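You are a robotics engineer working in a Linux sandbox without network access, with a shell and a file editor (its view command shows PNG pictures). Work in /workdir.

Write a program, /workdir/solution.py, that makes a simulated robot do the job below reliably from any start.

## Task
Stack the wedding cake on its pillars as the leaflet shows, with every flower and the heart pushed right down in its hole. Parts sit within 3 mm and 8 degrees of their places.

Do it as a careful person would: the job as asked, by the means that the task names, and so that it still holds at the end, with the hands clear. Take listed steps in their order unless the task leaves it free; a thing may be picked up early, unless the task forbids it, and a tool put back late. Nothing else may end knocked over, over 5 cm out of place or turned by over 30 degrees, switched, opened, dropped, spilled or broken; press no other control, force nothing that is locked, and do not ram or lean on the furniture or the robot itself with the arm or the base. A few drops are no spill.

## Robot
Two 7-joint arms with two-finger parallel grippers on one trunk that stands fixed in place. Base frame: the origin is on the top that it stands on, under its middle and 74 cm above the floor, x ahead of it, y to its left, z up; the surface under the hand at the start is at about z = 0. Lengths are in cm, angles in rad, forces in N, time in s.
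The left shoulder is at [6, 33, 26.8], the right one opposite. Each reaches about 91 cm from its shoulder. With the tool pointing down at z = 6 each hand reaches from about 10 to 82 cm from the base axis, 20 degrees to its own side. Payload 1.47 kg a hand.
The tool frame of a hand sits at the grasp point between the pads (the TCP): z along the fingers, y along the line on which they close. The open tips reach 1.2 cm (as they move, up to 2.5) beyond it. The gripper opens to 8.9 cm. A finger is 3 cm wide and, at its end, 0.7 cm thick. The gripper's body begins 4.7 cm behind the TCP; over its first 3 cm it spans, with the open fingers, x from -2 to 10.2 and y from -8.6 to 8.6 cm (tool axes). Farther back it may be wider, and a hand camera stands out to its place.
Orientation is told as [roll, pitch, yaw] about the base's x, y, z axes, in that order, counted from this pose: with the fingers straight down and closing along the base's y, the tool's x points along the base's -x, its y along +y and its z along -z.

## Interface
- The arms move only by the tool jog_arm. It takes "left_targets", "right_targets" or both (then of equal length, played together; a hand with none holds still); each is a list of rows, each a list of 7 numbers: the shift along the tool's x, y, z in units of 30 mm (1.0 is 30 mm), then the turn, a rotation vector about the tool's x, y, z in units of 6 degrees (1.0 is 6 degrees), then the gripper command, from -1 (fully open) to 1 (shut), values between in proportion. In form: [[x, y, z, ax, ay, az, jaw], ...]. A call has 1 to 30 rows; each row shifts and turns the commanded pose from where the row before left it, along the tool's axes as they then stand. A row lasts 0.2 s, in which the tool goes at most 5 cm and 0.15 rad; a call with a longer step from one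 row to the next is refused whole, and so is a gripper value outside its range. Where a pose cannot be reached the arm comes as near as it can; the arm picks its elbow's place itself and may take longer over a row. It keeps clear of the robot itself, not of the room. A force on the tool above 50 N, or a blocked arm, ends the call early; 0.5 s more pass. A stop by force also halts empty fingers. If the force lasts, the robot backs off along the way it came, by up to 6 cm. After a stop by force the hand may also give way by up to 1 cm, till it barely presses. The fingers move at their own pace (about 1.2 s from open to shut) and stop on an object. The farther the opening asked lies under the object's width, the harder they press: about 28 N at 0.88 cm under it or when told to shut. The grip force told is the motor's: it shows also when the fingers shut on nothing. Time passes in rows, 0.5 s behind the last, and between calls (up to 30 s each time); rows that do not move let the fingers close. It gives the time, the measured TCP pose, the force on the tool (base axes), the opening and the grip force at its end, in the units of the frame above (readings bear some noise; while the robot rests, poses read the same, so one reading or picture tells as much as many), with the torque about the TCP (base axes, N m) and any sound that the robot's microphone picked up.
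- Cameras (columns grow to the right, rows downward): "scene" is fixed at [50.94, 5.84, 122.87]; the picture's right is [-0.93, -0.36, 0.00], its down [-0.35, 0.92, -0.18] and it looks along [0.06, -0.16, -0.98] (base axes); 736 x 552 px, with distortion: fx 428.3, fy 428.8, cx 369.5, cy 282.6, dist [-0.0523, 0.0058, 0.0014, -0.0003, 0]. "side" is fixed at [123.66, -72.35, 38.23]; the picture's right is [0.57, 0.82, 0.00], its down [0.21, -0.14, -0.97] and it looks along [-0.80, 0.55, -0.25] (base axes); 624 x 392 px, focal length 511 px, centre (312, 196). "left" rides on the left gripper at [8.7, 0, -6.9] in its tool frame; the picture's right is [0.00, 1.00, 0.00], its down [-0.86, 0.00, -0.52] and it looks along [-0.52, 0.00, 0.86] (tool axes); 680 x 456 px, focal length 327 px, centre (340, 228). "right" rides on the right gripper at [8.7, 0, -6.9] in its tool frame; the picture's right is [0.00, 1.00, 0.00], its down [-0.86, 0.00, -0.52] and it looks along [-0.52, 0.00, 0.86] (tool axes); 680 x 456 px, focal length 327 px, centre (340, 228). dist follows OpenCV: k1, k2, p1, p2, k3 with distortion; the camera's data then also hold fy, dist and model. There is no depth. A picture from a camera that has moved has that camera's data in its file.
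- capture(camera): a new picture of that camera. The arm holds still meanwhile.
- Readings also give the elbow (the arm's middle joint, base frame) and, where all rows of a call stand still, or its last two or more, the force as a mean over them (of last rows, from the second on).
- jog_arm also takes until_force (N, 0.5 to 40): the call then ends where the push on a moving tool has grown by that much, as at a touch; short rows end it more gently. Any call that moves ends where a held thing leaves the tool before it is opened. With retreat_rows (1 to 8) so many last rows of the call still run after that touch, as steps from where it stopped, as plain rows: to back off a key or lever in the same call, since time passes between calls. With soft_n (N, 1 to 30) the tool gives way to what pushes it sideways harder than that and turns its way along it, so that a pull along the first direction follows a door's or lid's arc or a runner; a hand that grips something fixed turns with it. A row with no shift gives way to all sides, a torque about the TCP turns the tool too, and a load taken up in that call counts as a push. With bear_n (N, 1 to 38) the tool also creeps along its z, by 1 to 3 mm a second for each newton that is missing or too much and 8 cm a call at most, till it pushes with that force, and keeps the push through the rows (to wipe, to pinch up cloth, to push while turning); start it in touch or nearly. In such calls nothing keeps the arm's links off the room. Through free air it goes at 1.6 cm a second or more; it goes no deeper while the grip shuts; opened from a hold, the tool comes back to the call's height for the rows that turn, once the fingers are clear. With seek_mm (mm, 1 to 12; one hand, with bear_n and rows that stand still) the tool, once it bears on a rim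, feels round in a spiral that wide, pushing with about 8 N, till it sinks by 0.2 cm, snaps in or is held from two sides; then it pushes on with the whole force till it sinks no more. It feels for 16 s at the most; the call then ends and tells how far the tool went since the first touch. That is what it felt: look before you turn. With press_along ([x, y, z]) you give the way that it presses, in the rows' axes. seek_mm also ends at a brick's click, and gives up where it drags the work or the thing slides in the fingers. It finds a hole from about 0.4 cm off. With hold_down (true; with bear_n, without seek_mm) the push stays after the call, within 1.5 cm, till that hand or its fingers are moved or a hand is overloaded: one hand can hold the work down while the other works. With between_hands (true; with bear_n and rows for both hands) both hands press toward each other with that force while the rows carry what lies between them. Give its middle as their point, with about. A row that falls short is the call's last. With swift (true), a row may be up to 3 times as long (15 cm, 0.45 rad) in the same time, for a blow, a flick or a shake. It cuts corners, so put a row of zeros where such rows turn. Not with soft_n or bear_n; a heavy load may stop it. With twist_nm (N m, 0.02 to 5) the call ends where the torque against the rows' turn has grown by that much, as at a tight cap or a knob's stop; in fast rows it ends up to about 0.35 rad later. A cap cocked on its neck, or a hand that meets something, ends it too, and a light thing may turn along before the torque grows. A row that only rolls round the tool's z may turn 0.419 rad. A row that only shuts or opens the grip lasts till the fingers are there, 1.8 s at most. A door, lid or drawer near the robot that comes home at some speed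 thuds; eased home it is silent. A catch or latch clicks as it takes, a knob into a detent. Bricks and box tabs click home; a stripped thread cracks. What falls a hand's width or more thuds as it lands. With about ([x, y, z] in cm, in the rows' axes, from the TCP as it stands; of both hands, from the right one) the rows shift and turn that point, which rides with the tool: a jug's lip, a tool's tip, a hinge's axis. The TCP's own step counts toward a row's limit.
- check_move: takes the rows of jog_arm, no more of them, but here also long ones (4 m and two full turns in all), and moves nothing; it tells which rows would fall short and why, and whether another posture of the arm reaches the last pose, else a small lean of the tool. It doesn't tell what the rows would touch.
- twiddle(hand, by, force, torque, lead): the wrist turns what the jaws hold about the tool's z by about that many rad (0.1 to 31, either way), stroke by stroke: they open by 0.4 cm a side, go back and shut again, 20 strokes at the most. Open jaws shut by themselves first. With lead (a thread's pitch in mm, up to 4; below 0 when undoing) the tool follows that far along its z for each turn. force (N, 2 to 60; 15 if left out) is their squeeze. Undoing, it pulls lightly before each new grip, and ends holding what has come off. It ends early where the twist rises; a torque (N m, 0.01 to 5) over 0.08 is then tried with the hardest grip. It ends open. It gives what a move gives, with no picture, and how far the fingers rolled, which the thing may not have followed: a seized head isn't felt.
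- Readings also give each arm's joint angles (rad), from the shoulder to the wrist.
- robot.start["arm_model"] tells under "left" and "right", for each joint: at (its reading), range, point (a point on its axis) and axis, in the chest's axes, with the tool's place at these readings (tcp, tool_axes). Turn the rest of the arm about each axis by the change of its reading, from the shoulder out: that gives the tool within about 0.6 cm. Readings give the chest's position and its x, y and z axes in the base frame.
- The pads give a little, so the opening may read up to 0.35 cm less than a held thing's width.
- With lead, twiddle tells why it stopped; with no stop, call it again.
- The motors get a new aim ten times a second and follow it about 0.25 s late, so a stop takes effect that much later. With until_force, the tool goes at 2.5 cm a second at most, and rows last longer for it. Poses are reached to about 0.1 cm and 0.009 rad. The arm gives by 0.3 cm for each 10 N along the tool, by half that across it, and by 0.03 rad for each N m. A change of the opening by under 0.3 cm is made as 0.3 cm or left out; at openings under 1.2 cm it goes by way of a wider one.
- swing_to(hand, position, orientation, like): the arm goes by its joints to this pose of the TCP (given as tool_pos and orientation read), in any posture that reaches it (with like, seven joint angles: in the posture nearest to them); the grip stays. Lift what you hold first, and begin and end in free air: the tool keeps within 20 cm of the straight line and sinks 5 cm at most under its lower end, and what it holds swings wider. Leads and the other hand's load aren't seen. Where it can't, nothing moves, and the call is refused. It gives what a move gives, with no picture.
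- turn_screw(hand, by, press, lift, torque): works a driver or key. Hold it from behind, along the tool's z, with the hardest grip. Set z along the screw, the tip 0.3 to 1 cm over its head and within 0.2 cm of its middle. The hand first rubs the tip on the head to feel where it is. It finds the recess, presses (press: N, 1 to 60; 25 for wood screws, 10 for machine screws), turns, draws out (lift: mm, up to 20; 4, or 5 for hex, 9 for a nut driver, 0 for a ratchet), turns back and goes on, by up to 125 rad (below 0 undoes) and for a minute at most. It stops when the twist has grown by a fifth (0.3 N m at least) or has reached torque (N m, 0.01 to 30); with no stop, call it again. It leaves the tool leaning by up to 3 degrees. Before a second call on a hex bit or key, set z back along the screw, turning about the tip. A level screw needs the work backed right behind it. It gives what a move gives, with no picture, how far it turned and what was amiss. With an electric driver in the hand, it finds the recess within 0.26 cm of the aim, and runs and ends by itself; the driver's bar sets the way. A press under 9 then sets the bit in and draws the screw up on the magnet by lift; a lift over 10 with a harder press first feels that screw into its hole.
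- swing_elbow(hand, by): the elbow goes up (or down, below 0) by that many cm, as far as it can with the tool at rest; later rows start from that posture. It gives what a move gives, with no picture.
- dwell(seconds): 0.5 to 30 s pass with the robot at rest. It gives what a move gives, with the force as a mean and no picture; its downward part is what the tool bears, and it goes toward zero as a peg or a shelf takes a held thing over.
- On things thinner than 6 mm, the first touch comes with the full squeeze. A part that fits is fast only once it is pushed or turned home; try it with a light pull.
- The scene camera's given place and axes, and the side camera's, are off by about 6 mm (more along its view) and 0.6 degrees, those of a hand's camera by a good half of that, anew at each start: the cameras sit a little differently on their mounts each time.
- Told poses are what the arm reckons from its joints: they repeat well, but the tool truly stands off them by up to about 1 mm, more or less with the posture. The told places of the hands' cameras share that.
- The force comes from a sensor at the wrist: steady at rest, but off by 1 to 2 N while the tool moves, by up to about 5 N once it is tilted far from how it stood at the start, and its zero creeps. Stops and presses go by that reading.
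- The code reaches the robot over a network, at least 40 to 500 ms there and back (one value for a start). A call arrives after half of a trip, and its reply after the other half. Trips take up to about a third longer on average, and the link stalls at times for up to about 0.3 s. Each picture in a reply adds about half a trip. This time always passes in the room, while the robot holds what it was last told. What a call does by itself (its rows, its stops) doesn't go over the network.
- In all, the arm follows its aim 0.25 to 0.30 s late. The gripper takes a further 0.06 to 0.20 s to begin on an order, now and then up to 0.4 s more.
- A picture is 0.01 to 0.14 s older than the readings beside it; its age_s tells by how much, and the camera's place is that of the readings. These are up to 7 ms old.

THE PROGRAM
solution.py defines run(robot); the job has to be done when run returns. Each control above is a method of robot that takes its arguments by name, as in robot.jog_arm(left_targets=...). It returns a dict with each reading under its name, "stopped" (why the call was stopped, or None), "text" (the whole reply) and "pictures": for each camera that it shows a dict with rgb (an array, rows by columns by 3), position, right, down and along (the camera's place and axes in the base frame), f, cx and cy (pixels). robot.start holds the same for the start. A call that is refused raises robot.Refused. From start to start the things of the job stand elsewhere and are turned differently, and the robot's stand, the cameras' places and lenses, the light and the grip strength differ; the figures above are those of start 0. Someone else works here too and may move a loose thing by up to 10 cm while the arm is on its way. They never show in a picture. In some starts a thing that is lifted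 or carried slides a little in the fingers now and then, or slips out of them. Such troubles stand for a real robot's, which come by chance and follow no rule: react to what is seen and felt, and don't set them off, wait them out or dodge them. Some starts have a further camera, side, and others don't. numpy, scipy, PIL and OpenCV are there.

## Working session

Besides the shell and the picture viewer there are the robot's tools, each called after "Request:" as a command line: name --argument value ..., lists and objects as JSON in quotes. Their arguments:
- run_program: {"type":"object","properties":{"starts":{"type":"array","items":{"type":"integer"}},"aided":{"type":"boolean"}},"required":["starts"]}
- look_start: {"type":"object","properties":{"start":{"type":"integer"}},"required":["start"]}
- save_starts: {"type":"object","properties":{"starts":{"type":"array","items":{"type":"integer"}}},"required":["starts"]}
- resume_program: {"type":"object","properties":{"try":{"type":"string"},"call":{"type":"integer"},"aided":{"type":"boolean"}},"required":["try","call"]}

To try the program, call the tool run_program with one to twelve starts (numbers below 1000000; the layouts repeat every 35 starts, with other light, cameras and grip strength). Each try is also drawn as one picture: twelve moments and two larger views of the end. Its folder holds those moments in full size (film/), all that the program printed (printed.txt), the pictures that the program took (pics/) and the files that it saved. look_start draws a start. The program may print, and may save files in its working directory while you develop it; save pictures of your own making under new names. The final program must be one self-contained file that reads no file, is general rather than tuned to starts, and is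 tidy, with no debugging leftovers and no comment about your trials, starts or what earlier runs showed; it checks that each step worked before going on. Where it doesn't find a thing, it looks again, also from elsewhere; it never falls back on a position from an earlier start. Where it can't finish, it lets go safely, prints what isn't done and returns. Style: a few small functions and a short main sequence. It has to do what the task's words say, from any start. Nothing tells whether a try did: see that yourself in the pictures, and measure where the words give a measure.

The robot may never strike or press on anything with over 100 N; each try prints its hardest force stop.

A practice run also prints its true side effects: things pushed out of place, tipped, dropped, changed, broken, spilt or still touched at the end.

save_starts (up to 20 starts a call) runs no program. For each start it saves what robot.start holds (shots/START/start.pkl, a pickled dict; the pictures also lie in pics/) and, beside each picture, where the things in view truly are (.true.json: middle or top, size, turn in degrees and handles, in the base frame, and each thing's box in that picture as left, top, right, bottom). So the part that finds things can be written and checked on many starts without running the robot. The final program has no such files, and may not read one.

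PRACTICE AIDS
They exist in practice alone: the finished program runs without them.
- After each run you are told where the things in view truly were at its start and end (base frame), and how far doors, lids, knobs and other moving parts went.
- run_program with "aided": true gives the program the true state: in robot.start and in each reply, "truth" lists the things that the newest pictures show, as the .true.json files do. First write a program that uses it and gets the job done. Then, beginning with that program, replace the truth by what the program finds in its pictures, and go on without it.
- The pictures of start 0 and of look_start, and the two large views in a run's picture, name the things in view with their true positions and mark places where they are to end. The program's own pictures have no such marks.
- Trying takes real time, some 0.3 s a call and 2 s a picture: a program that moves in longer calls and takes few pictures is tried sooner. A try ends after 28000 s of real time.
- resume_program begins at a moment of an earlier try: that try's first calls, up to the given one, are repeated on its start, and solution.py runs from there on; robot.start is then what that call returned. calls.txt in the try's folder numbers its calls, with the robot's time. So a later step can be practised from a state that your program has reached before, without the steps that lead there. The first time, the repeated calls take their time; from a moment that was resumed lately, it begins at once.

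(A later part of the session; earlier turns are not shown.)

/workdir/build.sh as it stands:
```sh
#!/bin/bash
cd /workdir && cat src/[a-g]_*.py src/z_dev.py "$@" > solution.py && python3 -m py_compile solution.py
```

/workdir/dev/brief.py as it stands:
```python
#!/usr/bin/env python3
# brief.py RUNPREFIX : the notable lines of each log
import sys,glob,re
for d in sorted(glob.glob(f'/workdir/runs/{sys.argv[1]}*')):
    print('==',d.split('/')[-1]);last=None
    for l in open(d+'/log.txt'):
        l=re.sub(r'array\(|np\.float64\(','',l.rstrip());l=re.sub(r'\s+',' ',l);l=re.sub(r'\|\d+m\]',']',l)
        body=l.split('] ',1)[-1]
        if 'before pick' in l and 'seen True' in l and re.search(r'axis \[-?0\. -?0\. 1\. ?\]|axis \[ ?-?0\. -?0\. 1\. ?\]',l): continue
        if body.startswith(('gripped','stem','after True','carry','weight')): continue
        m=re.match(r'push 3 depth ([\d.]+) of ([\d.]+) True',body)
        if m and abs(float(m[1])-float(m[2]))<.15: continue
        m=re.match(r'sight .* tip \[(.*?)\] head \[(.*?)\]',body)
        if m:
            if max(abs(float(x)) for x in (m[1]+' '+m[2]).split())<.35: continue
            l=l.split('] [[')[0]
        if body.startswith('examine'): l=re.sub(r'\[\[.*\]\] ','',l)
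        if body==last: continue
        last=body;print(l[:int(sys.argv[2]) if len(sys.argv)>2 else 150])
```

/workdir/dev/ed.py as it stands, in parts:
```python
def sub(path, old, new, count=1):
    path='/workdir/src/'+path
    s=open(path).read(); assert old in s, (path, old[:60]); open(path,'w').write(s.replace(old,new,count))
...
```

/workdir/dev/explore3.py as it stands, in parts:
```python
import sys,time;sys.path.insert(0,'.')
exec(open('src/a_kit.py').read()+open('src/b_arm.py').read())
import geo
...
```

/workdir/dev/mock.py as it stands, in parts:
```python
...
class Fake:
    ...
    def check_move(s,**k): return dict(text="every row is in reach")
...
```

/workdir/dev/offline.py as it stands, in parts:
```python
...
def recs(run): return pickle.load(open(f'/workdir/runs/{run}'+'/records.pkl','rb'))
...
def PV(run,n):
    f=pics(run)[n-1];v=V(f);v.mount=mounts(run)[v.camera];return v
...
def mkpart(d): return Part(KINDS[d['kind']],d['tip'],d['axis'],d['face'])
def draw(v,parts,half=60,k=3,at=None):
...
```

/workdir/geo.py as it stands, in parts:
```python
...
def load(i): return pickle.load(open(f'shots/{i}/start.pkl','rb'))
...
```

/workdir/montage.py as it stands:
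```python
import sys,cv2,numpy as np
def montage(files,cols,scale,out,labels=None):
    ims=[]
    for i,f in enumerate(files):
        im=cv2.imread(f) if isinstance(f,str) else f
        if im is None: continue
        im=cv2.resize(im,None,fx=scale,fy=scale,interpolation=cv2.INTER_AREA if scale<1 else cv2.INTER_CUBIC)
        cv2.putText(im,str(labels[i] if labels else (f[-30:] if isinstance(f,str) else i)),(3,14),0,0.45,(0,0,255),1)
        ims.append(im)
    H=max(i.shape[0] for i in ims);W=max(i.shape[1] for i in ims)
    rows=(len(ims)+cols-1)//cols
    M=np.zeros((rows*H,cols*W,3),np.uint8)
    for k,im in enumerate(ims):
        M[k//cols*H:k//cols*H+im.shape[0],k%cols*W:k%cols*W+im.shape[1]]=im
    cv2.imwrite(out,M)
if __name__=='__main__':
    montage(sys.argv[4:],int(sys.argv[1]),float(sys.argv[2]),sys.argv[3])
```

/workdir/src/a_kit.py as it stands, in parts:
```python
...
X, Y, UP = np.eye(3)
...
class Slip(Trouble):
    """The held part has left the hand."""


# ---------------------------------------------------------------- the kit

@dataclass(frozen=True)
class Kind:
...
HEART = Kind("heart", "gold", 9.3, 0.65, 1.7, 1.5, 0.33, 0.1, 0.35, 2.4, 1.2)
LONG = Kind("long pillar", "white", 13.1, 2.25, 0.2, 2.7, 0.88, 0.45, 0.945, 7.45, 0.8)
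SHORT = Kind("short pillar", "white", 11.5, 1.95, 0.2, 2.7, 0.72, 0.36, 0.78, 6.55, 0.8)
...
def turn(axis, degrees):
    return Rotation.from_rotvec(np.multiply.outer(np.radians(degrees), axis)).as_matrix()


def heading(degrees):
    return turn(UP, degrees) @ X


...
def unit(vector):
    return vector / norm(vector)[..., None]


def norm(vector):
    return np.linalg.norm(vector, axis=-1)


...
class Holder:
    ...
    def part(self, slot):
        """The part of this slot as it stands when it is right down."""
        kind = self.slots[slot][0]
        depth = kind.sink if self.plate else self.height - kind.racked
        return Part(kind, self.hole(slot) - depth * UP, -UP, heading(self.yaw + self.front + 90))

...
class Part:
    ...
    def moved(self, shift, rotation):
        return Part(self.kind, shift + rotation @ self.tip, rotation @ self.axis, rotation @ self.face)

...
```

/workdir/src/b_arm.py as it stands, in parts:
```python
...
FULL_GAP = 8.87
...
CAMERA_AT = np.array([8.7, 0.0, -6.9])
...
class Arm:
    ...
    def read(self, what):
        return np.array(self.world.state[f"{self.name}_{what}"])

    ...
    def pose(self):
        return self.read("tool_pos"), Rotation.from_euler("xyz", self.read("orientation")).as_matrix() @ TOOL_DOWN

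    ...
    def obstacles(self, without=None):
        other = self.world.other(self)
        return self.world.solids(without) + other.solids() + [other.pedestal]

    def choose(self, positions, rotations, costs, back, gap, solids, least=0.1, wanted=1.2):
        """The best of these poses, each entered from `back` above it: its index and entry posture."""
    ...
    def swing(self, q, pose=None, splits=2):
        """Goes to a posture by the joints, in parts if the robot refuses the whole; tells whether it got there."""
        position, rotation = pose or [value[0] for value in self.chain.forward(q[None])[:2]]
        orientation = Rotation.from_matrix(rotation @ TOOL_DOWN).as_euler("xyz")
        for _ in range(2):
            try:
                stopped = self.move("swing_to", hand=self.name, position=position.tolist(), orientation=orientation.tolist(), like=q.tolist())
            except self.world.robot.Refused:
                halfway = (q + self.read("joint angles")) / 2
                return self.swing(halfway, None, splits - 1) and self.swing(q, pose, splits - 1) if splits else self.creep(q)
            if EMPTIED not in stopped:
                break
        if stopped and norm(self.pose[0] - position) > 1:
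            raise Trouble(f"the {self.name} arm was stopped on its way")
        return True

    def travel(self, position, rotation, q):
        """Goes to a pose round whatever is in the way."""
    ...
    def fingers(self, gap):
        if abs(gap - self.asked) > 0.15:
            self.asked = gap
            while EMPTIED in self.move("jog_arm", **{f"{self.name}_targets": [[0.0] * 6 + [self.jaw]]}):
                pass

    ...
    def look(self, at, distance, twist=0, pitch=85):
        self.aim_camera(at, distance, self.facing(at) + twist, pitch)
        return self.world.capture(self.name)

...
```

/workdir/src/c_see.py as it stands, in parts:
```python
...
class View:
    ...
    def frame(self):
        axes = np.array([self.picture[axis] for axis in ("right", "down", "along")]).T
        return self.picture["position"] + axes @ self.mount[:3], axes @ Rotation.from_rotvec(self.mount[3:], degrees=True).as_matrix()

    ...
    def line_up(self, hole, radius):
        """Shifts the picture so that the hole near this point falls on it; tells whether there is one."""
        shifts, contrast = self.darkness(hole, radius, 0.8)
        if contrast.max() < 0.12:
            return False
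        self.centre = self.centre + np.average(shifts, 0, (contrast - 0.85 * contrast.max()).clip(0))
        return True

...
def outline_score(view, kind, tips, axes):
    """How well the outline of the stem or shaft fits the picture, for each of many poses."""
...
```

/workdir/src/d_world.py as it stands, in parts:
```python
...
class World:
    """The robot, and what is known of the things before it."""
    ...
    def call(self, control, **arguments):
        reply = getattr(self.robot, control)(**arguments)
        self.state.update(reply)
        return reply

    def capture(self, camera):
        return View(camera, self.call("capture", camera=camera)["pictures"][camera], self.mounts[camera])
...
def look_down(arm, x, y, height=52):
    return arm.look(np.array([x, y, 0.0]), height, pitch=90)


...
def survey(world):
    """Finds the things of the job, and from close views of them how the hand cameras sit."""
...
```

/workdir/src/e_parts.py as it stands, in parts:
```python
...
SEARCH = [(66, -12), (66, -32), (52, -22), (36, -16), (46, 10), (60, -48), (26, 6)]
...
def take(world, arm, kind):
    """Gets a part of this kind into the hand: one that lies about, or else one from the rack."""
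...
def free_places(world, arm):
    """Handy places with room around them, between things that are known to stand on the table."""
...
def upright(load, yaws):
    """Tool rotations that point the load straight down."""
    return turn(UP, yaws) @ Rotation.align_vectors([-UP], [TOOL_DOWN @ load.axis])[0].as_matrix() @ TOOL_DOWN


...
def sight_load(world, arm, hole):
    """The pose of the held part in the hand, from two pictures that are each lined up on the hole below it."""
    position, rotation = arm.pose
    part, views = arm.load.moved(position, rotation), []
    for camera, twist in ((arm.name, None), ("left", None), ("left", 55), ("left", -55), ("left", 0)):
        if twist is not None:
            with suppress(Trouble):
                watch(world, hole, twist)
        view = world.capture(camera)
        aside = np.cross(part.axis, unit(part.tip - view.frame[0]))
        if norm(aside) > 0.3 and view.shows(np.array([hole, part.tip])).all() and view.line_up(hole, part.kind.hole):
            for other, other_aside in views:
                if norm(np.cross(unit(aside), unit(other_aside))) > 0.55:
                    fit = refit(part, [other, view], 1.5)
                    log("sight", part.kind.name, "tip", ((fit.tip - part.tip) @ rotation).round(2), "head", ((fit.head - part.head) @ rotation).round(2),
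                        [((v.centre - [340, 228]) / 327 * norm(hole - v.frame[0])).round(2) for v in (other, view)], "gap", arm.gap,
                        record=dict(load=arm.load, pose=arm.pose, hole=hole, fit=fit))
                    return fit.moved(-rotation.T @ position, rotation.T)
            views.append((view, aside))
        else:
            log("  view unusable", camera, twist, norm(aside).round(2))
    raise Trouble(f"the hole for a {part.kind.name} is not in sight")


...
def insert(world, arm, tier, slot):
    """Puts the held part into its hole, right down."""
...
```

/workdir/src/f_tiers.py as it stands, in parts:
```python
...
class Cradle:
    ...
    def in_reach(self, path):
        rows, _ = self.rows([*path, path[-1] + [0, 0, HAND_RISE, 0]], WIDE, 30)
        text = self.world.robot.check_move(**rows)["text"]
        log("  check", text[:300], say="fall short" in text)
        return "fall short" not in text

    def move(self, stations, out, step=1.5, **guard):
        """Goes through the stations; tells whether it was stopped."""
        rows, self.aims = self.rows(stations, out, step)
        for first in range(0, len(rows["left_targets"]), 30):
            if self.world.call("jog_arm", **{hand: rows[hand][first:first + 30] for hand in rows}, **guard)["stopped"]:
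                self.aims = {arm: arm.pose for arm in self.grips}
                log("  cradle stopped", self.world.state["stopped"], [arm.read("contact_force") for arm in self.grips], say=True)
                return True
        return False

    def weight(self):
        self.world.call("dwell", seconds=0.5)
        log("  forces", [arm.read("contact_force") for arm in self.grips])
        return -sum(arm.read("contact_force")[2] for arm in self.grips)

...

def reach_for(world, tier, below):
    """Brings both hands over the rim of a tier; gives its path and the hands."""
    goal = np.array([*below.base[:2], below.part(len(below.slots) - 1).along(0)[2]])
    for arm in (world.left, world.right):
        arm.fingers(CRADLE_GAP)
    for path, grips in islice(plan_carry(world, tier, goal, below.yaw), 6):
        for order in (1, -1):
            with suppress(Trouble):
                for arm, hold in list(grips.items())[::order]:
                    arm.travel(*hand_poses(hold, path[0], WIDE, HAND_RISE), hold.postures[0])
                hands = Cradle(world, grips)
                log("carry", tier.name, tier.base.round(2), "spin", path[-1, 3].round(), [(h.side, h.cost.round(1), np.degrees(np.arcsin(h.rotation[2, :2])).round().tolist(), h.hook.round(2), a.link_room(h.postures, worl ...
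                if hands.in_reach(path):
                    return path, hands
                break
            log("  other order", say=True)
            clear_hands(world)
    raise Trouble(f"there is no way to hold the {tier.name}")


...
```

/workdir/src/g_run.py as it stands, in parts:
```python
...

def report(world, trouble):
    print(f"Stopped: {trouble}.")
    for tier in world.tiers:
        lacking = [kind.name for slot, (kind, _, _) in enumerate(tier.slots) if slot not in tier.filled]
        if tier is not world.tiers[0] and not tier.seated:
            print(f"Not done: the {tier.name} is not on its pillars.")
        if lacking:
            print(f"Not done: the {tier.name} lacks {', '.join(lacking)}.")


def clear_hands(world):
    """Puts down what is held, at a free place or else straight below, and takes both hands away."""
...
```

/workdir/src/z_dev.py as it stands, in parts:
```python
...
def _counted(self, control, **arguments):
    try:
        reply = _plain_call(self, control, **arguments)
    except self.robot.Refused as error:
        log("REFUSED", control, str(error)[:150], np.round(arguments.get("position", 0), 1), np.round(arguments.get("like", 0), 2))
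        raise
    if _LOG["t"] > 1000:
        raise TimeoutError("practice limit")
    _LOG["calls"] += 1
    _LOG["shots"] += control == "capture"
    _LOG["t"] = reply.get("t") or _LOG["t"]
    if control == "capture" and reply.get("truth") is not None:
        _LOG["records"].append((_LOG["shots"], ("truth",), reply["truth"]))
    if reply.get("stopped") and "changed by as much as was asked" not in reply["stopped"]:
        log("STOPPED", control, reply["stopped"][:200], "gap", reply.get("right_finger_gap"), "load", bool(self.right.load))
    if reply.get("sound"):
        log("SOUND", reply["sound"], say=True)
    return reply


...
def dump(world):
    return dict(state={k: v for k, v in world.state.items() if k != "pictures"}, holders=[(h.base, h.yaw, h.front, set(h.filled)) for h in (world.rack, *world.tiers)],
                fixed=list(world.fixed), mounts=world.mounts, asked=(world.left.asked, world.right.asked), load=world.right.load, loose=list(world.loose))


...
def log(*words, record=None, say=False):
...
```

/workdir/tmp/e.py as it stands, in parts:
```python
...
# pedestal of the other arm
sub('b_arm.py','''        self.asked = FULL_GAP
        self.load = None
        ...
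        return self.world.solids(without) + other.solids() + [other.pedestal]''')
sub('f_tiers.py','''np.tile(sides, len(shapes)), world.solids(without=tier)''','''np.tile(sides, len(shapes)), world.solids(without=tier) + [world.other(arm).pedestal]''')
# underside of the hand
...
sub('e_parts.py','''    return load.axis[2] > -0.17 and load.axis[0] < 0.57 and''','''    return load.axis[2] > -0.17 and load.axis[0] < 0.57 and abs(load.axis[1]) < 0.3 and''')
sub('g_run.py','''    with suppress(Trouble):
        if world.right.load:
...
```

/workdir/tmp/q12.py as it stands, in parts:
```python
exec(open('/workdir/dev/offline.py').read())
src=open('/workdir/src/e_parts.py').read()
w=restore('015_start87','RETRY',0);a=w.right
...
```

View /workdir/runs/021_start196/film.png

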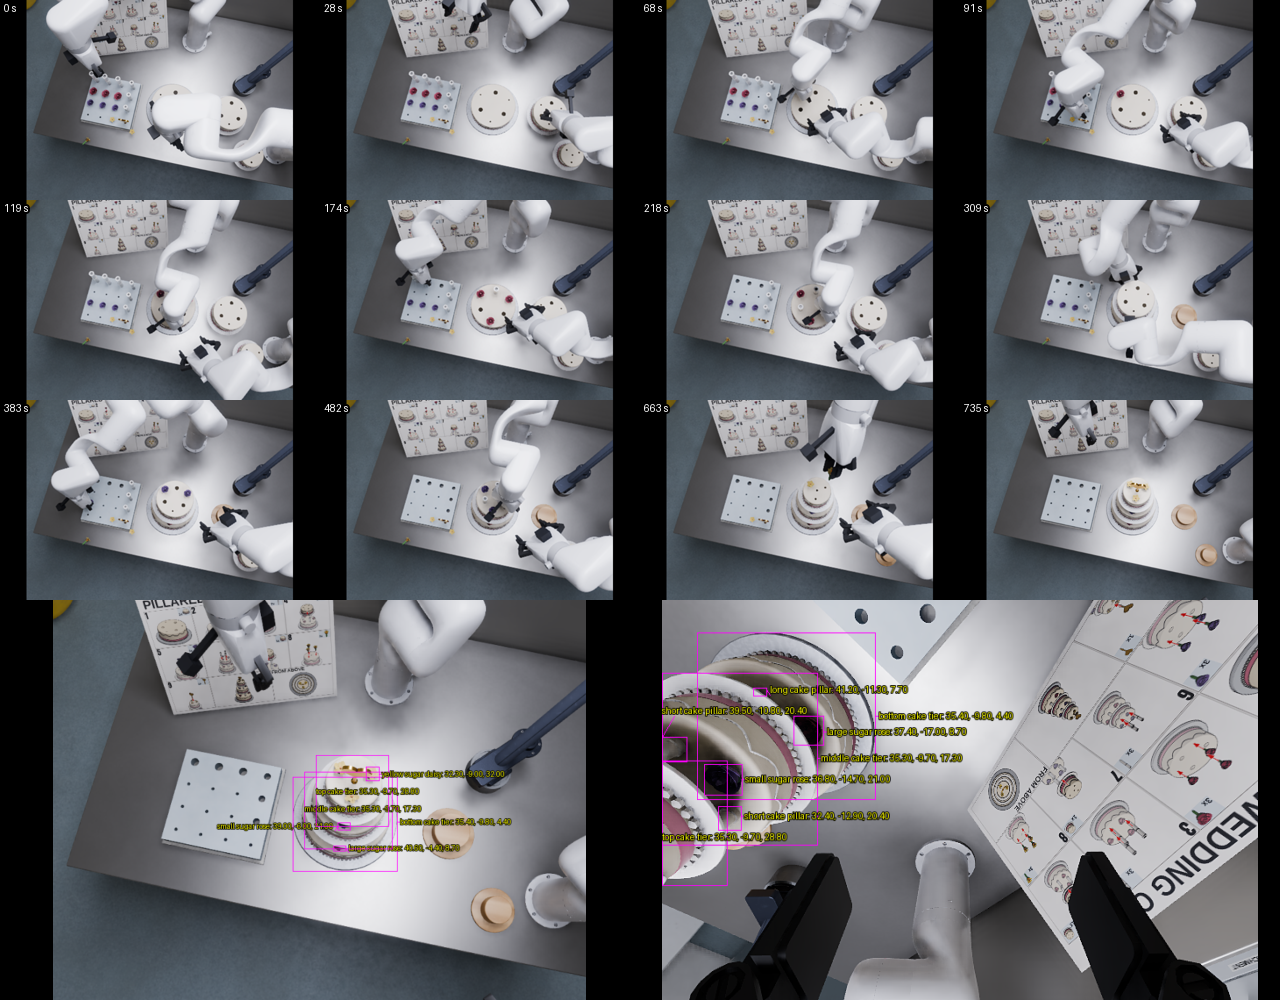

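```bash
cd /workdir && cat dev/show.py; python3 dev/show.py 021_start196 4 0.7 99@170:60:510:400 021_start192/108@170:60:510:400 021_start179/90@170:60:510:400 021_start193/102@170:60:510:400; python3 dev/brief.py 021 130 | head -90
```

```text
#!/usr/bin/env python3
# show.py RUN cols scale idx...   (idx = picture numbers pN as in the log, 1-based; optional crop x0:y0:x1:y1 after @)
import sys,glob,cv2;sys.path.insert(0,'/workdir')
from montage import montage
def pics(run):
    d=f'/workdir/runs/{run}'
    return [f for f in sorted(glob.glob(d+'/pics/*.png'),key=lambda f:int(f.split('/')[-1].split('_')[0])) if '/000_' not in f]
if __name__=='__main__':
    ims=[];lab=[];run=sys.argv[1]
    for a in sys.argv[4:]:
        a,_,c=a.partition('@')
        if '/' in a: run,a=a.split('/')
        f=pics(run)[int(a)-1 if int(a)>0 else int(a)];im=cv2.imread(f)
        if c: x0,y0,x1,y1=map(int,c.split(':'));im=im[y0:y1,x0:x1]
        ims.append(im);lab.append(f'{run} p{a} '+f.split('/')[-1])
    montage(ims,int(sys.argv[2]),float(sys.argv[3]),'/workdir/tmp/m.png',lab)
== 021_start179
[10|p5|13s] leaflet 3 293 slope 1.73 width 40.8 top 28.9 -153.0
[24|p12|38s] survey [(65.03, -28.24, 135.3), (44.46, -9.85, 19.0), (24.44, 7.95, 19.3), (25.39, 28.21, 19.3)] {14}
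[125|p37|182s] checked bottom tier [0, 1, 2, 3, 4, 5] [] [44.46 -9.85 0. ] 19.0
[132|p37|199s] check every row is in reach
[136|p39|205s] forces [[-1. , -0.1, -0.5]), [ 0.3, -0.1, -0.3])]
[139|p39|209s] forces [[ 3.7, 3.7, -2.2]), [-4.2, -4.6, -2.5])]
[142|p39|219s] forces [[ 3. , 4.8, -2.5]), [-3.5, -5.3, -2. ])]
[144|p39|224s] forces [[ 2.5, 4.5, -2.4]), [-3.2, -5. , -2. ])]
[146|p39|226s] forces [[2.5, 3.6, 0.6]), [-2.9, -5. , 1.2])]
[154|p40|240s] placed True [ 0.01 -0. 0. ] -0.2
[254|p65|374s] checked middle tier [0, 1, 2, 3, 4, 5] [] [44.47 -9.85 14.35] 18.8
[259|p65|389s] check every row is in reach
[263|p67|395s] forces [[-0.9, -0.4, -0.4]), [ 0.2, -0.6, -0.2])]
[266|p67|399s] forces [[ 2.6, 5.5, -1.7]), [-3.5, -6.7, -1.8])]
[269|p67|412s] forces [[ 3.7, 3. , -1.7]), [-4.6, -4.1, -0.8])]
[271|p67|417s] forces [[ 3.9, 4.2, -1.2]), [-4.3, -4.9, -0.9])]
[273|p67|419s] forces [[ 4.1, 3.1, -0.4]), [-4.9, -4.4, 1.5])]
[280|p68|433s] placed True [-0.03 -0.09 0. ] 1.1
[283|p69|437s] spotted
[285|p70|439s] spotted ('yellow', 83.0, -19.0, 1.0) ('yellow', 51.0, -10.0, 23.0)
[291|p73|450s] examine daisy ([ 83.12, -19.1 , 1.22]), [-0.26, -0.91, -0.32]))
[294|p74|454s] before pick daisy seen True cost 3.73 axis [-1. -0. 0.03] z [ 0.26 0.22 -0.94]
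[299|p74|464s] REFUSED swing_to it found no way there; nothing moved [ 45.9 -24.3 43.6] [ 0.83 -0.28 0.01 2.66 1.2 -1.28 -0.57]
[323|p80|497s] push 3 depth 2.31 of 2.39 False [ 0. -0.1 1.8] 2.35
[362|p90|545s] checked top tier [0, 1, 2, 3] [] [44.44 -9.94 26.2 ] 19.8
[364|p90|550s] end
== 021_start192
[11|p5|15s] leaflet 3 348 slope 1.74 width 41.2 top 29.2 -144.0
[25|p12|41s] survey [(65.08, -28.29, 135.2), (46.88, -6.28, 21.6), (20.35, 8.65, 12.2), (23.78, 28.64, 12.3)] {11, 14, 15}
[120|p35|176s] push 3 depth 7.1 of 7.45 True [-0.1 -0.1 -0.6] 2.24
[121|p35|177s] push 6 depth 7.53 of 7.45 True [-0.2 -0.3 0.8] 2.24
[127|p37|182s] checked bottom tier [0, 1, 2, 3, 4, 5] [] [46.88 -6.28 0. ] 21.6
[133|p37|200s] check every row is in reach
[137|p39|206s] forces [[ 0. , 0.6, -0.4]), [ 0.1, -1.1, 0.2])]
[140|p39|210s] forces [[ 3.2, 5.1, -2.2]), [-3.4, -5.3, -2.1])]
[143|p39|220s] forces [[ 2.1, 5.3, -1.9]), [-2.2, -5.3, -2. ])]
[145|p39|224s] forces [[ 2.1, 5.6, -2.1]), [-2.2, -5.7, -1.9])]
[147|p39|226s] forces [[2. , 4.8, 1.5]), [-2.5, -5.3, 1.6])]
[154|p40|240s] placed True [-0.08 -0.02 0. ] 0.0
[157|p41|244s] spotted
[159|p42|246s] spotted ('purple', 71.0, -9.0, -0.0) ('yellow', 72.0, -18.0, 3.0) ('yellow', 81.0, -25.0, 1.0)
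[166|p45|256s] examine small rose ([70.02, -8.41, 0.08]), [0., 0., 1.]))
[170|p46|263s] before pick small rose seen True cost 2.17 axis [-0.53 0. -0.85] z [-0.26 0.46 -0.85]
[174|p46|272s] REFUSED swing_to it found no way there; nothing moved [ 44.9 -33.9 18.1] [ 0.58 0.07 0.06 2.85 1.29 -0.97 -0.26]
[175|p46|274s] REFUSED swing_to it found no way there; nothing moved [ 56.6 -24.7 23.2] [ 0.39 -0.07 0.03 2.56 0.96 -0.36 0.11]
[175|p46|274s] CREEP [ 57. -25. 23.]
[181|p46|289s] laid down [ 49. -36.3 2.6] [-0.86 0.5 -0.04] tilt -60.0 drop 1.16
[190|p49|302s] examine small rose ([ 48.07, -35.65, 1.38]), [-0.81, 0.58, -0.1 ]))
[194|p50|308s] before pick small rose seen True cost 1.49 axis [-0.95 -0. 0.31] z [-0.18 0.11 -0.98]
[199|p50|318s] REFUSED swing_to it found no way there; nothing moved [ 51. -22.3 33. ] [ 0.76 -0.06 0.01 2.61 1.19 -1.05 -0.43]
[205|p52|325s] sight small rose tip [ 0.17 -0.44 -0.22] head [ 0.2 -0.04 -0.05
[207|p52|327s] push 3 depth -0.21 of 1.4 True [ 0. -1.6 0.8] 2.8
[212|p54|331s] push 3 depth -0.21 of 1.38 True [ 0.1 -1.6 0.2] 2.8
[219|p56|338s] push 3 depth 1.36 of 1.43 False [-0.5 0. 1.6] 2.76
[227|p57|352s] press 4 proud 0.02
[242|p60|375s] push 3 depth 2.25 of 2.27 False [ 0.3 -0.3 0.1] 2.76
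[313|p78|472s] checked middle tier [0, 1, 2, 3, 4, 5] [] [46.81 -6.3 14.35] 21.6
[318|p78|485s] check every row is in reach
[322|p80|490s] forces [[ 0.2, 1.1, -0.2]), [ 0.2, -0.9, -0.3])]
[325|p80|495s] forces [[ 2.9, 5.2, -0.9]), [-2.9, -5. , -1.5])]
[328|p80|508s] forces [[ 3.8, 4.3, -1. ]), [-3.7, -3.6, -1.2])]
[330|p80|512s] forces [[ 3.3, 4.3, -0.6]), [-3.2, -4.3, -1.2])]
[332|p80|515s] forces [[3.3, 3.9, 0.2]), [-2.6, -3.2, 0.8])]
[338|p81|525s] placed True [-0.01 -0.11 0. ] -0.1
[344|p84|536s] examine daisy ([ 81.18, -24.9 , 1.22]), [ 0.23, -0.88, -0.4 ]))
[348|p85|540s] before pick daisy seen True cost 9.73 axis [-0.7 0.56 0.43] z [ 0.2 0.01 -0.98]
[354|p85|552s] laid down [ 46. -36.3 1.7] [-0.99 -0.08 -0.11] tilt 24.0 drop 0.45
[362|p88|564s] examine daisy ([ 45.28, -35.92, 1.21]), [-0.83, -0.48, -0.29]))
[364|p89|566s] before pick daisy seen True cost 1.41 axis [-0.95 0. 0.31] z [-0.02 0. -1. ]
[369|p89|577s] REFUSED swing_to it found no way there; nothing moved [46.5 -9.3 38.8] [ 1.08 -0.12 0. 2.31 1.56 -1. -1.02]
[375|p91|584s] push 3 depth 2.19 of 2.28 False [ 0.2 -1.4 -0.2] 2.4
[383|p92|596s] press 4 proud 0.09
[391|p95|606s] examine daisy ([ 72.22, -17.76, 3.55]), [-0., -0., -1.]))
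[405|p98|624s] push 3 depth 2.31 of 2.32 False [ 0. -0.3 -0.1] 2.32
[445|p108|677s] checked top tier [0, 1, 2, 3] [] [46.8 -6.41 26.2 ] 21.6
[447|p108|682s] end
== 021_start193
[10|p5|14s] leaflet 3 259 slope 1.64 width 38.4 top 29.1 -131.0
[24|p12|39s] survey [(61.54, -31.69, 135.3), (43.52, -10.73, 15.3), (19.12, 2.67, 16.5), (21.07, 22.87, 16.5)] {15}
[38|p15|62s] push 3 depth 2.18 of 2.4 True [-0.1 -0.3 -0.2] 3.36
[39|p15|63s] push 6 depth 2.39 of 2.4 True [ 0.1 -0.8 0.7] 3.36
[120|p35|180s] push 3 depth 6.94 of 7.45 True [-0.5 0.1 -0.2] 2.24
[121|p35|181s] push 6 depth 7.5 of 7.45 True [-0.1 -0.1 0.5] 2.24
[127|p37|187s] checked bottom tier [0, 1, 2, 3, 4, 5] [] [ 43.52 -10.73 0. ] 15.3
[133|p37|202s] check every row is in reach
[137|p39|207s] forces [[-0.2, 0.2, -0.1]), [-0.4, 0.2, 0.3])]
[140|p39|211s] forces [[ 3.3, 8. , -2.2]), [-3.8, -7.9, -1.9])]
[143|p39|221s] forces [[ 2.8, 7.3, -2.3]), [-3.4, -6.9, -1.4])]
[145|p39|226s] forces [[ 2.7, 6.6, -1. ]), [-3.6, -8.1, -0.8])]Exception ignored on flushing sys.stdout:
BrokenPipeError: [Errno 32] Broken pipe
```

View /workdir/tmp/m.png

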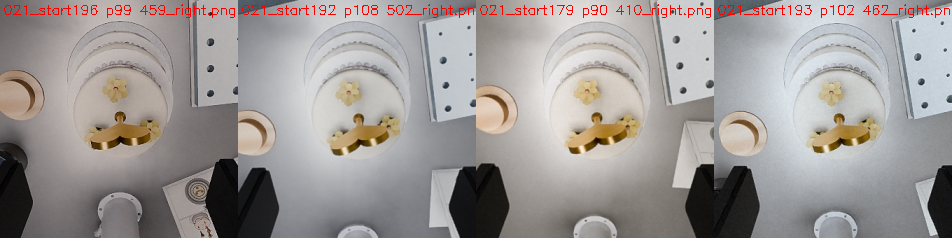

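```bash
cd /workdir && python3 - <<'EOF'
import glob,re
import numpy as np
n=0
for d in sorted(glob.glob('runs/0*')):
    try: L=open(d+'/log.txt').read().splitlines()
    except: continue
    out=[]
    for l in L:
        m=re.search(r'sight (.*?) tip \[(.*?)\] head \[(.*?)\]',l)
        if m:
            n+=1
            t=np.array(m[2].split(),float);h=np.array(m[3].split(),float)
            if max(abs(t).max(),abs(h).max())>0.55: out.append((l.split(']')[0][1:],m[1],t.tolist(),h.tolist()))
        if 'Slip' in l or 'SOUND' in l or 'not where' in l: out.append(l[:110])
    if out: print(d.split('/')[1],str(out)[:420])
print(n)
EOF
python3 dev/brief.py 021_start193 130 | grep -v "forces\|check" | tail -22;  python3 dev/brief.py 021_start196 130 | grep -v "forces\|check" | tail -32
```

```text
012_start1 ["[55|p25|107s|7m] RETRY Trouble('a daisy is not where it was')"]
012_start22 ["[132|p47|221s|16m] RETRY Trouble('a long pillar is not where it was')"]
013_start28 [('122|p31|176s|13m', 'large rose', [-0.16, 0.06, -0.87], [0.02, 0.12, -0.87])]
276
[38|p15|62s] push 3 depth 2.18 of 2.4 True [-0.1 -0.3 -0.2] 3.36
[39|p15|63s] push 6 depth 2.39 of 2.4 True [ 0.1 -0.8 0.7] 3.36
[120|p35|180s] push 3 depth 6.94 of 7.45 True [-0.5 0.1 -0.2] 2.24
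[121|p35|181s] push 6 depth 7.5 of 7.45 True [-0.1 -0.1 0.5] 2.24
[154|p40|243s] placed True [-0.08 -0.02 0. ] -0.1
[283|p68|440s] placed True [-0.02 0.01 0. ] 0.5
[286|p69|444s] spotted
[288|p70|446s] spotted ('yellow', 80.0, -23.0, 0.0)
[294|p73|455s] examine daisy ([ 79.47, -23.51, 0.48]), [0., 0., 1.]))
[298|p74|461s] before pick daisy seen True cost 1.01 axis [ 0.83 0. -0.56] z [ 0.21 0.8 -0.56]
[304|p74|476s] laid down [ 40.1 -37.7 1.5] [-0.97 0. 0.24] tilt 20.0 drop 0.15
[312|p77|487s] examine daisy ([ 39.26, -37.74, 1.15]), [-0.95, -0.1 , -0.31]))
[315|p78|491s] before pick daisy seen True cost 1.32 axis [-0.95 -0. 0.31] z [ 0. 0. -1.]
[320|p78|502s] REFUSED swing_to it found no way there; nothing moved [ 43. -14. 38.8] [ 0.94 -0.55 0.07 2.68 1.43 -0.69 -1.07]
[326|p80|509s] push 3 depth 0.1 of 2.38 True [-0.7 0. 0.2] 2.36
[333|p82|515s] push 3 depth 0.07 of 2.36 True [-0.5 0.3 0.6] 2.36
[338|p84|518s] push 3 depth -0.0 of 2.33 True [-0.8 -0.1 0.3] 2.36
[345|p86|524s] push 3 depth 0.01 of 2.31 True [-0.7 -0.1 0.3] 2.36
[352|p88|532s] push 3 depth 2.33 of 2.32 False [-0.5 0. 0. ] 2.36
[384|p96|576s] push 3 depth 2.21 of 2.31 False [-0.4 0.1 1.1] 2.36
[391|p97|585s] press 4 proud -0.02
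[414|p102|618s] end
== 021_start196
[10|p5|16s] leaflet 3 280 slope 1.73 width 39.3 top 30.1 -116.0
[24|p12|45s] survey [(58.04, -28.16, 135.2), (35.37, -9.64, 16.1), (16.6, 7.05, 16.1), (19.52, 26.89, 14.3)] {14, 15}
[38|p15|70s] push 3 depth 2.05 of 2.4 True [-0.2 -0.7 -0.1] 3.36
[39|p15|72s] push 6 depth 2.35 of 2.4 True [-0.3 -0.8 0. ] 3.36
[71|p23|124s] push 3 depth 2.23 of 2.4 True [-0.2 -0.6 -0.2] 3.36
[72|p23|125s] push 6 depth 2.32 of 2.4 True [ 0. -0.2 0.2] 3.36
[89|p27|153s] push 3 depth 6.06 of 7.45 True [ 0. 0.1 -0.8] 2.24
[90|p27|155s] push 6 depth 6.2 of 7.45 True [-0.4 0.3 -0.3] 2.24
[91|p27|156s] push 10 depth 6.25 of 7.45 True [-0.8 -0.2 -0.9] 2.24
[96|p28|164s] press 4 proud 0.01
[143|p39|248s] cradle stopped stopped in row 7 (left hand): the force on the tool changed by as much as was asked; the commanded p
[150|p40|261s] placed False [-18.78 16.69 -10.35] 0.1
[179|p42|328s] placed True [-0.07 0.03 0. ] -0.1
[192|p45|351s] push 3 depth 2.13 of 2.32 True [-0.2 0.1 -0.4] 2.77
[193|p45|353s] push 6 depth 2.23 of 2.32 False [-0.3 -0.4 3.4] 2.77
[209|p49|376s] push 3 depth 2.27 of 2.3 False [-0.5 0.2 1. ] 2.77
[225|p53|400s] push 3 depth 2.25 of 2.31 False [-0.7 -0.3 -0.1] 2.77
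[306|p70|556s] placed True [-0.03 0.03 0. ] 0.7
[309|p71|560s] spotted
[311|p72|563s] spotted ('yellow', 77.0, -19.0, 1.0) ('yellow', 58.0, -11.0, 4.0)
[317|p75|574s] examine daisy ([ 76.43, -19.19, 1.24]), [ 0.98, 0.18, -0.08]))
[320|p76|580s] before pick daisy seen True cost 4.94 axis [ 0.98 -0. 0.17] z [ 0.09 0.02 -1. ]
[325|p76|593s] laid down [ 40. -36.6 1.3] [-0.49 -0.86 -0.17] tilt 0.0 drop 0.15
[333|p79|604s] examine daisy ([ 40.02, -36.54, 1.29]), [-0.48, -0.82, -0.32]))
[335|p80|607s] before pick daisy seen True cost 1.52 axis [-0.95 0. 0.31] z [-0.01 0.02 -1. ]
[355|p86|644s] examine daisy ([ 57.29, -10.58, 3.55]), [-0., -0., -1.]))
[409|p99|735s] end
```

```bash
cd /workdir && sed -n '/p78|502s/,/p88|532s/p' runs/021_start193/log.txt | sed 's/array(//g' | cut -c1-220; sed -n '141,146p' runs/021_start196/calls.txt | cut -c1-300; python3 dev/show.py 021_start193 4 0.9 79@200:120:480:400 80@200:80:480:360 87@200:120:480:400 88@200:80:480:360; cat dev/offline.py
```

```text
[320|p78|502s|40m] REFUSED swing_to it found no way there; nothing moved [ 43.  -14.   38.8] [ 0.94 -0.55  0.07  2.68  1.43 -0.69 -1.07]
[324|p80|506s|41m] sight daisy tip [-0.09  0.28 -0.25] head [-0.03  0.    0.01] [[0.04, 0.03]), [-0.03, -0.08])] gap 2.36
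[326|p80|509s|41m]   push 3 depth 0.1 of 2.38 True [-0.7  0.   0.2] 2.36
[331|p82|513s|41m] sight daisy tip [0.02 0.01 0.07] head [ 0.  0. -0.] [[ 0.05, -0.01]), [-0.04, -0.08])] gap 2.36
[333|p82|515s|42m]   push 3 depth 0.07 of 2.36 True [-0.5  0.3  0.6] 2.36
[336|p84|516s|42m] sight daisy tip [ 0.05 -0.07 -0.02] head [ 0.05 -0.   -0.05] [[ 0.03, -0.02]), [-0.04, -0.08])] gap 2.36
[338|p84|518s|42m]   push 3 depth -0.0 of 2.33 True [-0.8 -0.1  0.3] 2.36
[343|p86|522s|42m] sight daisy tip [0.01 0.04 0.02] head [-0.  0.  0.] [[0.04, 0.01]), [-0.03, -0.09])] gap 2.36
[345|p86|524s|43m]   push 3 depth 0.01 of 2.31 True [-0.7 -0.1  0.3] 2.36
[350|p88|528s|43m] sight daisy tip [ 0.   -0.05  0.03] head [-0.  0.  0.] [[ 0.01, -0.05]), [-0.03, -0.09])] gap 2.36
[352|p88|532s|43m]   push 3 depth 2.33 of 2.32 False [-0.5  0.   0. ] 2.36
141 242.9 s check_move
142 243.1 s capture
143 243.6 s capture
144 248.4 s jog_arm
145 249.5 s jog_arm
146 251.6 s jog_arm
import sys,time;sys.path.insert(0,'/workdir')
exec(open('/workdir/solution.py').read())
import geo,glob,os,pickle
def V(f,mount=None):
    return View(f.split('_')[-1][:-4],geo.loadpic(f),np.zeros(6) if mount is None else mount)
sys.path.insert(0,'/workdir/dev')
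from show import pics
from montage import montage
def recs(run): return pickle.load(open(f'/workdir/runs/{run}'+'/records.pkl','rb'))
@cache
def mounts(run): return next(r[2]['mounts'] for r in recs(run) if isinstance(r[2],dict) and 'mounts' in r[2])
def PV(run,n):
    f=pics(run)[n-1];v=V(f);v.mount=mounts(run)[v.camera];return v
KINDS={k.name:k for k in (RED,PURPLE,DAISY,HEART,LONG,SHORT)}
def mkpart(d): return Part(KINDS[d['kind']],d['tip'],d['axis'],d['face'])
def draw(v,parts,half=60,k=3,at=None):
    c=v.pixel(parts[0].tip*.7+.3*parts[0].head if at is None else at);M=np.array([[k,0,k*(half-c[0])],[0,k,k*(half-c[1])]])
    im=cv2.warpAffine(np.ascontiguousarray(v.picture['rgb'][...,::-1]),M,(2*half*k,2*half*k),flags=cv2.INTER_CUBIC)
    for p,col in zip(parts,((0,0,255),(255,128,0),(0,255,255))):
        K=p.kind;side=unit(np.cross(p.axis,p.tip-v.frame[0]))
        for s in(-1,1):
            up=np.r_[0,np.linspace(2.2*K.shank,K.length-K.head,10)];r=np.r_[K.tip,[K.shank]*9,K.width/2]
            for u in v.pixel(p.tip-up[:,None]*p.axis+s*r[:,None]*side): cv2.circle(im,tuple(np.round(M@[*u,1]).astype(int)),1,col,-1)
    return im
def hovers(run,kinds=None,half=None,k=None):
    ims=[];lab=[]
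    for n,w,r in recs(run):
        if w[0]!='hover' or (kinds and w[1] not in kinds): continue
        views=[PV(run,n-1),PV(run,n)];P,R=r['pose'];p=mkpart(r['load']).moved(P,R);t=time.time();f=refit(p,views,1.0)
        print(run,n,w[1],((f.tip-p.tip)@R).round(2),((f.head-p.head)@R).round(2),[outline_score(v,p.kind,f.tip[None],f.axis[None])[0].round(2) for v in views],round(time.time()-t,2))
        for v in views: ims.append(draw(v,[f,p],*((half,k) if half else (45,3) if p.kind.shank<.5 else (68,2))));lab.append(f'{run} p{n}')
    return ims,lab
class _R:
    class Refused(Exception): pass
def restore(run,key='RETRY',nth=0):
    r=[r[2] for r in recs(run) if r[1][0]==key][nth];rob=_R();rob.start=r['state'];w=World(rob)
    for h,(b,y,f,fl) in zip((w.rack,*w.tiers),r['holders']): h.base,h.yaw,h.front,h.filled=b,y,f,set(fl)
    w.fixed=r['fixed'];w.left.asked,w.right.asked=r['asked'];w.right.load=r['load'] and mkpart(r['load']);w.loose=[mkpart(p) for p in r['loose']];return w
def nearest(arm,q,solids):
    (c,),rad=arm.body(np.array(q)[None]);d=np.array([[clearance(c[None,i:i+1],rad[i],[s])[0] for s in solids] for i in range(len(c))]);i,j=np.unravel_index(d.argmin(),d.shape)
    p,R=[v[0] for v in arm.chain.forward(np.array(q)[None])[:2]]
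    return round(float(d.min()),2),((c[i]-p)@R).round(1).tolist(),np.round(solids[j][:5],1).tolist()
```

View /workdir/tmp/m.png

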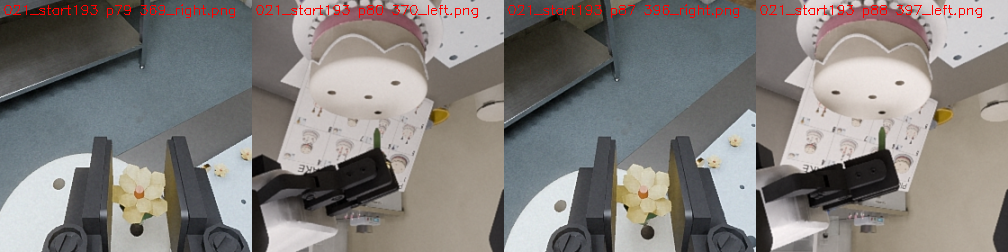

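```bash
cd /workdir && cat > tmp/z1.py <<'EOF'
exec(open('/workdir/dev/offline.py').read())
ims=[];lab=[]
for run,ns in (('021_start193',(80,88)),('021_start192',(52,56)),('021_start179',(76,)),('021_start196',(82,))):
  for n,w,r in recs(run):
    if w[0]=='sight' and n in ns:
        views=[PV(run,n-1),PV(run,n)]
        for v in views: v.line_up(r['hole'],.35)
        f=mkpart(r['fit']);P,R=r['pose'];p=mkpart(r['load']).moved(P,R)
        print(run,n,(f.tip-r['hole']).round(2),f.axis.round(2),[(round(norm(np.cross(f.axis,unit(f.tip-v.frame[0]))),2),outline_score(v,f.kind,f.tip[None],f.axis[None])[0].round(2)) for v in views],(f.tip-p.tip).round(2))
        for v in views:
            im=draw(v,[f],40,3,at=f.tip);ims.append(im);lab.append(f'{run[-3:]} p{n}')
montage(ims,4,1.0,'/workdir/tmp/m.png',lab)
EOF
python3 tmp/z1.py
```

```text
021_start193 80 [-0.16 -0.39  1.54] [-0.05 -0.1  -0.99] [(0.37, 0.16), (0.88, 0.46)] [-0.19 -0.34 -0.01]
021_start193 88 [-0.02  0.01  1.53] [ 0.    0.01 -1.  ] [(0.34, 0.16), (0.92, 0.46)] [ 0.03  0.05 -0.  ]
021_start192 52 [-0.09  0.44  1.83] [-0.05  0.11 -0.99] [(0.39, 0.16), (0.96, 0.36)] [-0.16  0.44  0.23]
021_start192 56 [-0.  -0.1  1.6] [-0.02 -0.03 -1.  ] [(0.4, 0.15), (0.91, 0.32)] [-0.06 -0.11  0.02]
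021_start179 76 [-0.11 -0.21  1.59] [-0.02 -0.04 -1.  ] [(0.55, 0.3), (0.91, 0.49)] [-0.08 -0.14 -0.  ]
021_start196 82 [-0.12  0.06  1.51] [-0.04  0.01 -1.  ] [(0.35, 0.21), (0.92, 0.49)] [-0.13  0.02 -0.  ]
```

View /workdir/tmp/m.png

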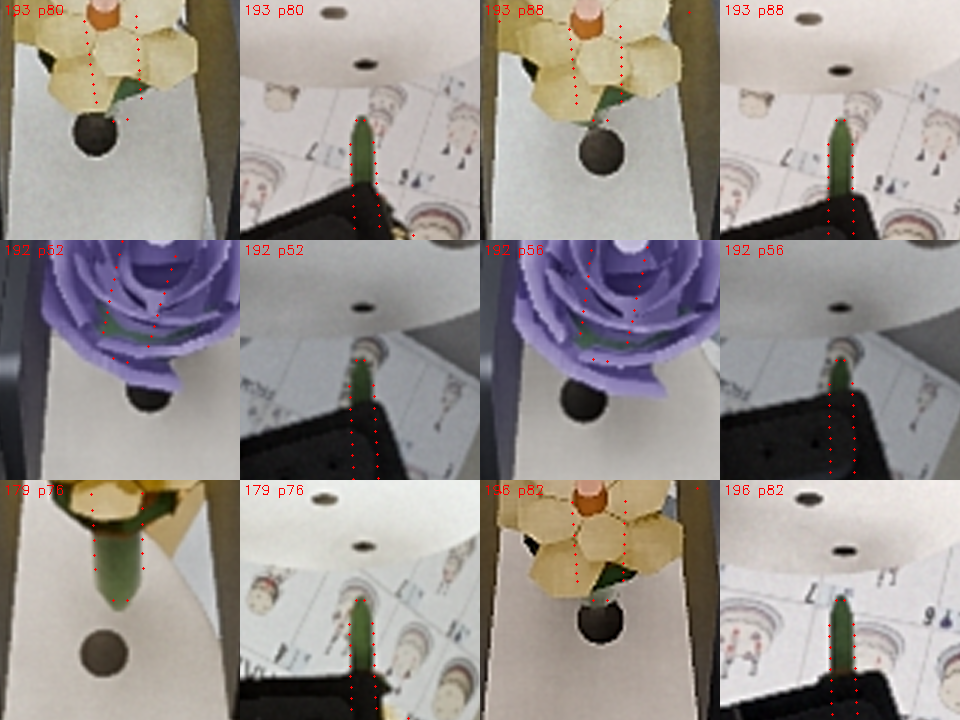

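```bash
cd /workdir && cat > tmp/z2.py <<'EOF'
exec(open('/workdir/dev/offline.py').read())
from collections import defaultdict
D=defaultdict(list)
for d in sorted(glob.glob('/workdir/runs/0[12]*')):
  run=d.split('/')[-1]
  try: R_=recs(run)
  except: continue
  for n,w,r in R_:
    if w[0]=='sight':
        l=mkpart(r['load']);k=l.kind
        a=norm(np.cross(l.axis,unit(l.tip-CAMERA_AT)))
        D[k.name].append(round(a*(k.length-k.head)-k.width/2,1))
from collections import Counter
for k,v in D.items(): print(k,sorted(Counter(v).items()))
EOF
python3 tmp/z2.py; grep -h -A4 "view unusable" runs/01[4-9]*/log.txt runs/02*/log.txt | sed 's/array(//g' | cut -c1-150 | head -40
```

```text
long pillar [(4.0, 1), (4.1, 56), (4.2, 6), (5.2, 1)]
small rose [(-0.2, 3), (-0.1, 1), (0.0, 1), (0.1, 1), (0.6, 2), (0.7, 41), (0.8, 3), (0.9, 1), (1.1, 4)]
large rose [(0.5, 67)]
short pillar [(3.9, 28), (4.0, 20)]
daisy [(-0.1, 3), (-0.0, 2), (0.1, 4), (0.3, 2), (0.7, 2), (0.8, 1), (0.9, 14), (1.0, 3)]
heart [(3.4, 9)]
```

```bash
cd /workdir && python3 - <<'EOF'
import sys; sys.path.insert(0,'dev')
from ed import sub,cut
sub('e_parts.py','''        aside = np.cross(part.axis, unit(part.tip - view.frame[0]))
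        if norm(aside) > 0.3 and view.shows''','''        aside = np.cross(part.tip - part.head, unit(part.tip - view.frame[0]))
        if norm(aside) > part.kind.width / 2 + 0.35 and view.shows''')
sub('a_kit.py','''    """The held part has left the hand."""
''','''    """The held part has left the hand."""


class Refusal(Trouble):
    """The robot would not make a call."""
''')
sub('d_world.py','''        reply = getattr(self.robot, control)(**arguments)
''','''        try:
            reply = getattr(self.robot, control)(**arguments)
        except self.robot.Refused as refusal:
            raise Refusal(f"{control} was refused ({refusal})") from refusal
''')
sub('b_arm.py','except self.world.robot.Refused:','except Refusal:')
sub('z_dev.py','except self.robot.Refused as error:','except Refusal as error:')
sub('z_dev.py','str(error)[:150]','str(error)[20:70]')
sub('f_tiers.py','''        text = self.world.robot.check_move(**rows)["text"]''','''        text = self.world.call("check_move", **rows)["text"]''')
sub('f_tiers.py','def reach_for(world, tier, below):','def reach_for(world, tier, below, skip):')
sub('f_tiers.py','''"""Brings both hands over the rim of a tier; gives its path and the hands."""''','''"""Brings both hands over the rim of a tier, by the best plan after those skipped; gives its path and the hands."""''')
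sub('f_tiers.py','below.yaw), 6):','below.yaw), skip, 6):')
sub('f_tiers.py','reach_for(world, tier, below)\n','reach_for(world, tier, below, attempt // 2)\n')
sub('f_tiers.py','''                self.aims = {arm: arm.pose for arm in self.grips}
                log("  cradle stopped", self.world.state["stopped"], ''','''                log("  cradle stopped", self.world.state["stopped"][:60], [(arm.pose[0] - self.aims[arm][0]).round(2) for arm in self.grips], say=True)
                self.aims = {arm: arm.pose for arm in self.grips}
                log("  ", ''')
sub('f_tiers.py','''for arm in self.grips], say=True)
                return True''','''for arm in self.grips])
                return True''')
sub('g_run.py','''        report(world, trouble)
    clear_hands(world)
''','''        report(world, trouble)
    finally:
        clear_hands(world)
''')
EOF
grep -n "check_move" -A8 dev/mock.py | head -30; cat build.sh; ls tmp/*.py dev/*.py | tr '\n' ' '; grep -n "check_move" runs/021_start196/calls.txt
```

```text
40:    def check_move(s,**k): return dict(text="every row is in reach")
41-    def capture(s,camera):
42-        p,R=s.pose(camera);A=R@turn(Y,-CAMERA_SLANT)
43-        return dict(s.reply(.2),pictures={camera:dict(rgb=np.zeros((456,680,3),np.uint8)[:],f=327,cx=340,cy=228,position=p+R@CAMERA_AT,right=A[:,1],down=-A[:,0],along=A[:,2])})
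44-def layout(i):
45-    T={t['name']:t for t in geo.truth(i)};return [(np.array(T[n]['centre'][:2]),T[n]['yaw']) for n in('bottom cake tier','middle cake tier','top cake tier')]
46-LEAF=[solid(np.array([37,-34])+u*np.array([21,-32])+v*np.array([-.836,-.548])*16,0,v*26+3,4.5) for u in np.linspace(0,1,9) for v in np.linspace(.15,.95,4)]
47-def mock(i,strays=(),main=None):
48-    """strays: (slot, x, y, pose) with pose 'up','inv' or a direction in degrees"""
#!/bin/bash
cd /workdir && cat src/[a-g]_*.py src/z_dev.py "$@" > solution.py && python3 -m py_compile solution.py
dev/base0.py dev/brief.py dev/e1.py dev/e2.py dev/e3.py dev/e4.py dev/e5.py dev/ed.py dev/explore1.py dev/explore2.py dev/explore3.py dev/feas.py dev/handov.py dev/kin0.py dev/meas1.py dev/meas2.py dev/mkresume.py dev/mock.py dev/mock_strays.py dev/offline.py dev/overlay.py dev/pole.py dev/show.py tmp/b1.py tmp/d_job.py tmp/e.py tmp/exp1.py tmp/exp2.py tmp/q1.py tmp/q10.py tmp/q11.py tmp/q12.py tmp/q13.py tmp/q14.py tmp/q15.py tmp/q2.py tmp/q3.py tmp/q4.py tmp/q5.py tmp/q6.py tmp/q7.py tmp/q8.py tmp/q9.py tmp/res.py tmp/scenA.py tmp/t1.py tmp/t2.py tmp/t3.py tmp/t4.py tmp/t5.py tmp/t6.py tmp/z1.py tmp/z2.py 141:141 242.9 s check_move
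162:162 283.5 s check_move
288:288 504.0 s check_move
```

```bash
cd /workdir && cat > tmp/drop.py <<'EOF'


def _job(robot):
    w = World(robot)
    bottom, arm = w.tiers[0], w.right
    survey(w)
    reply = robot.check_move(right_targets=[[0, 0, -1, 0, 0, 0, -1]])
    print({k: str(v)[:20] for k, v in reply.items()})
    rng = np.random.default_rng(int(abs(bottom.base[0]) * 1000))
    for kind in (LONG, SHORT, HEART):
        take(w, arm, kind)
        place = free_places(w, arm)[0] + [*rng.normal(0, 1.5, 2), 0]
        rotations = turn(heading(rng.uniform(0, 360)), 12) @ upright(arm.load, np.arange(0, 360, 30.0))
        positions = place + rng.uniform(3, 9) * UP - rotations @ arm.load.tip
        best, q = arm.choose(positions, rotations, np.zeros(len(positions)), 0, arm.gap + 2, arm.obstacles())
        arm.travel(positions[best], rotations[best], q)
        arm.load = None
        arm.fingers(FULL_GAP)
        w.call("dwell", seconds=3)
        log("dropped", kind.name, place.round(1), say=True)
    for lookout in SEARCH[:5]:
        look_down(arm, *lookout, 46)
    log("seen", record=dump(w))
    for x, y in ((45, -32), (55, -25)):
        for twist, pitch in ((-110, 60), (0, 88), (110, 60)):
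            with suppress(Trouble):
                arm.look(np.array([x, y, 1.0]), 30, twist, pitch)
    log("end", record=dump(w))
EOF
./build.sh tmp/drop.py
```

```text
(no output)
```

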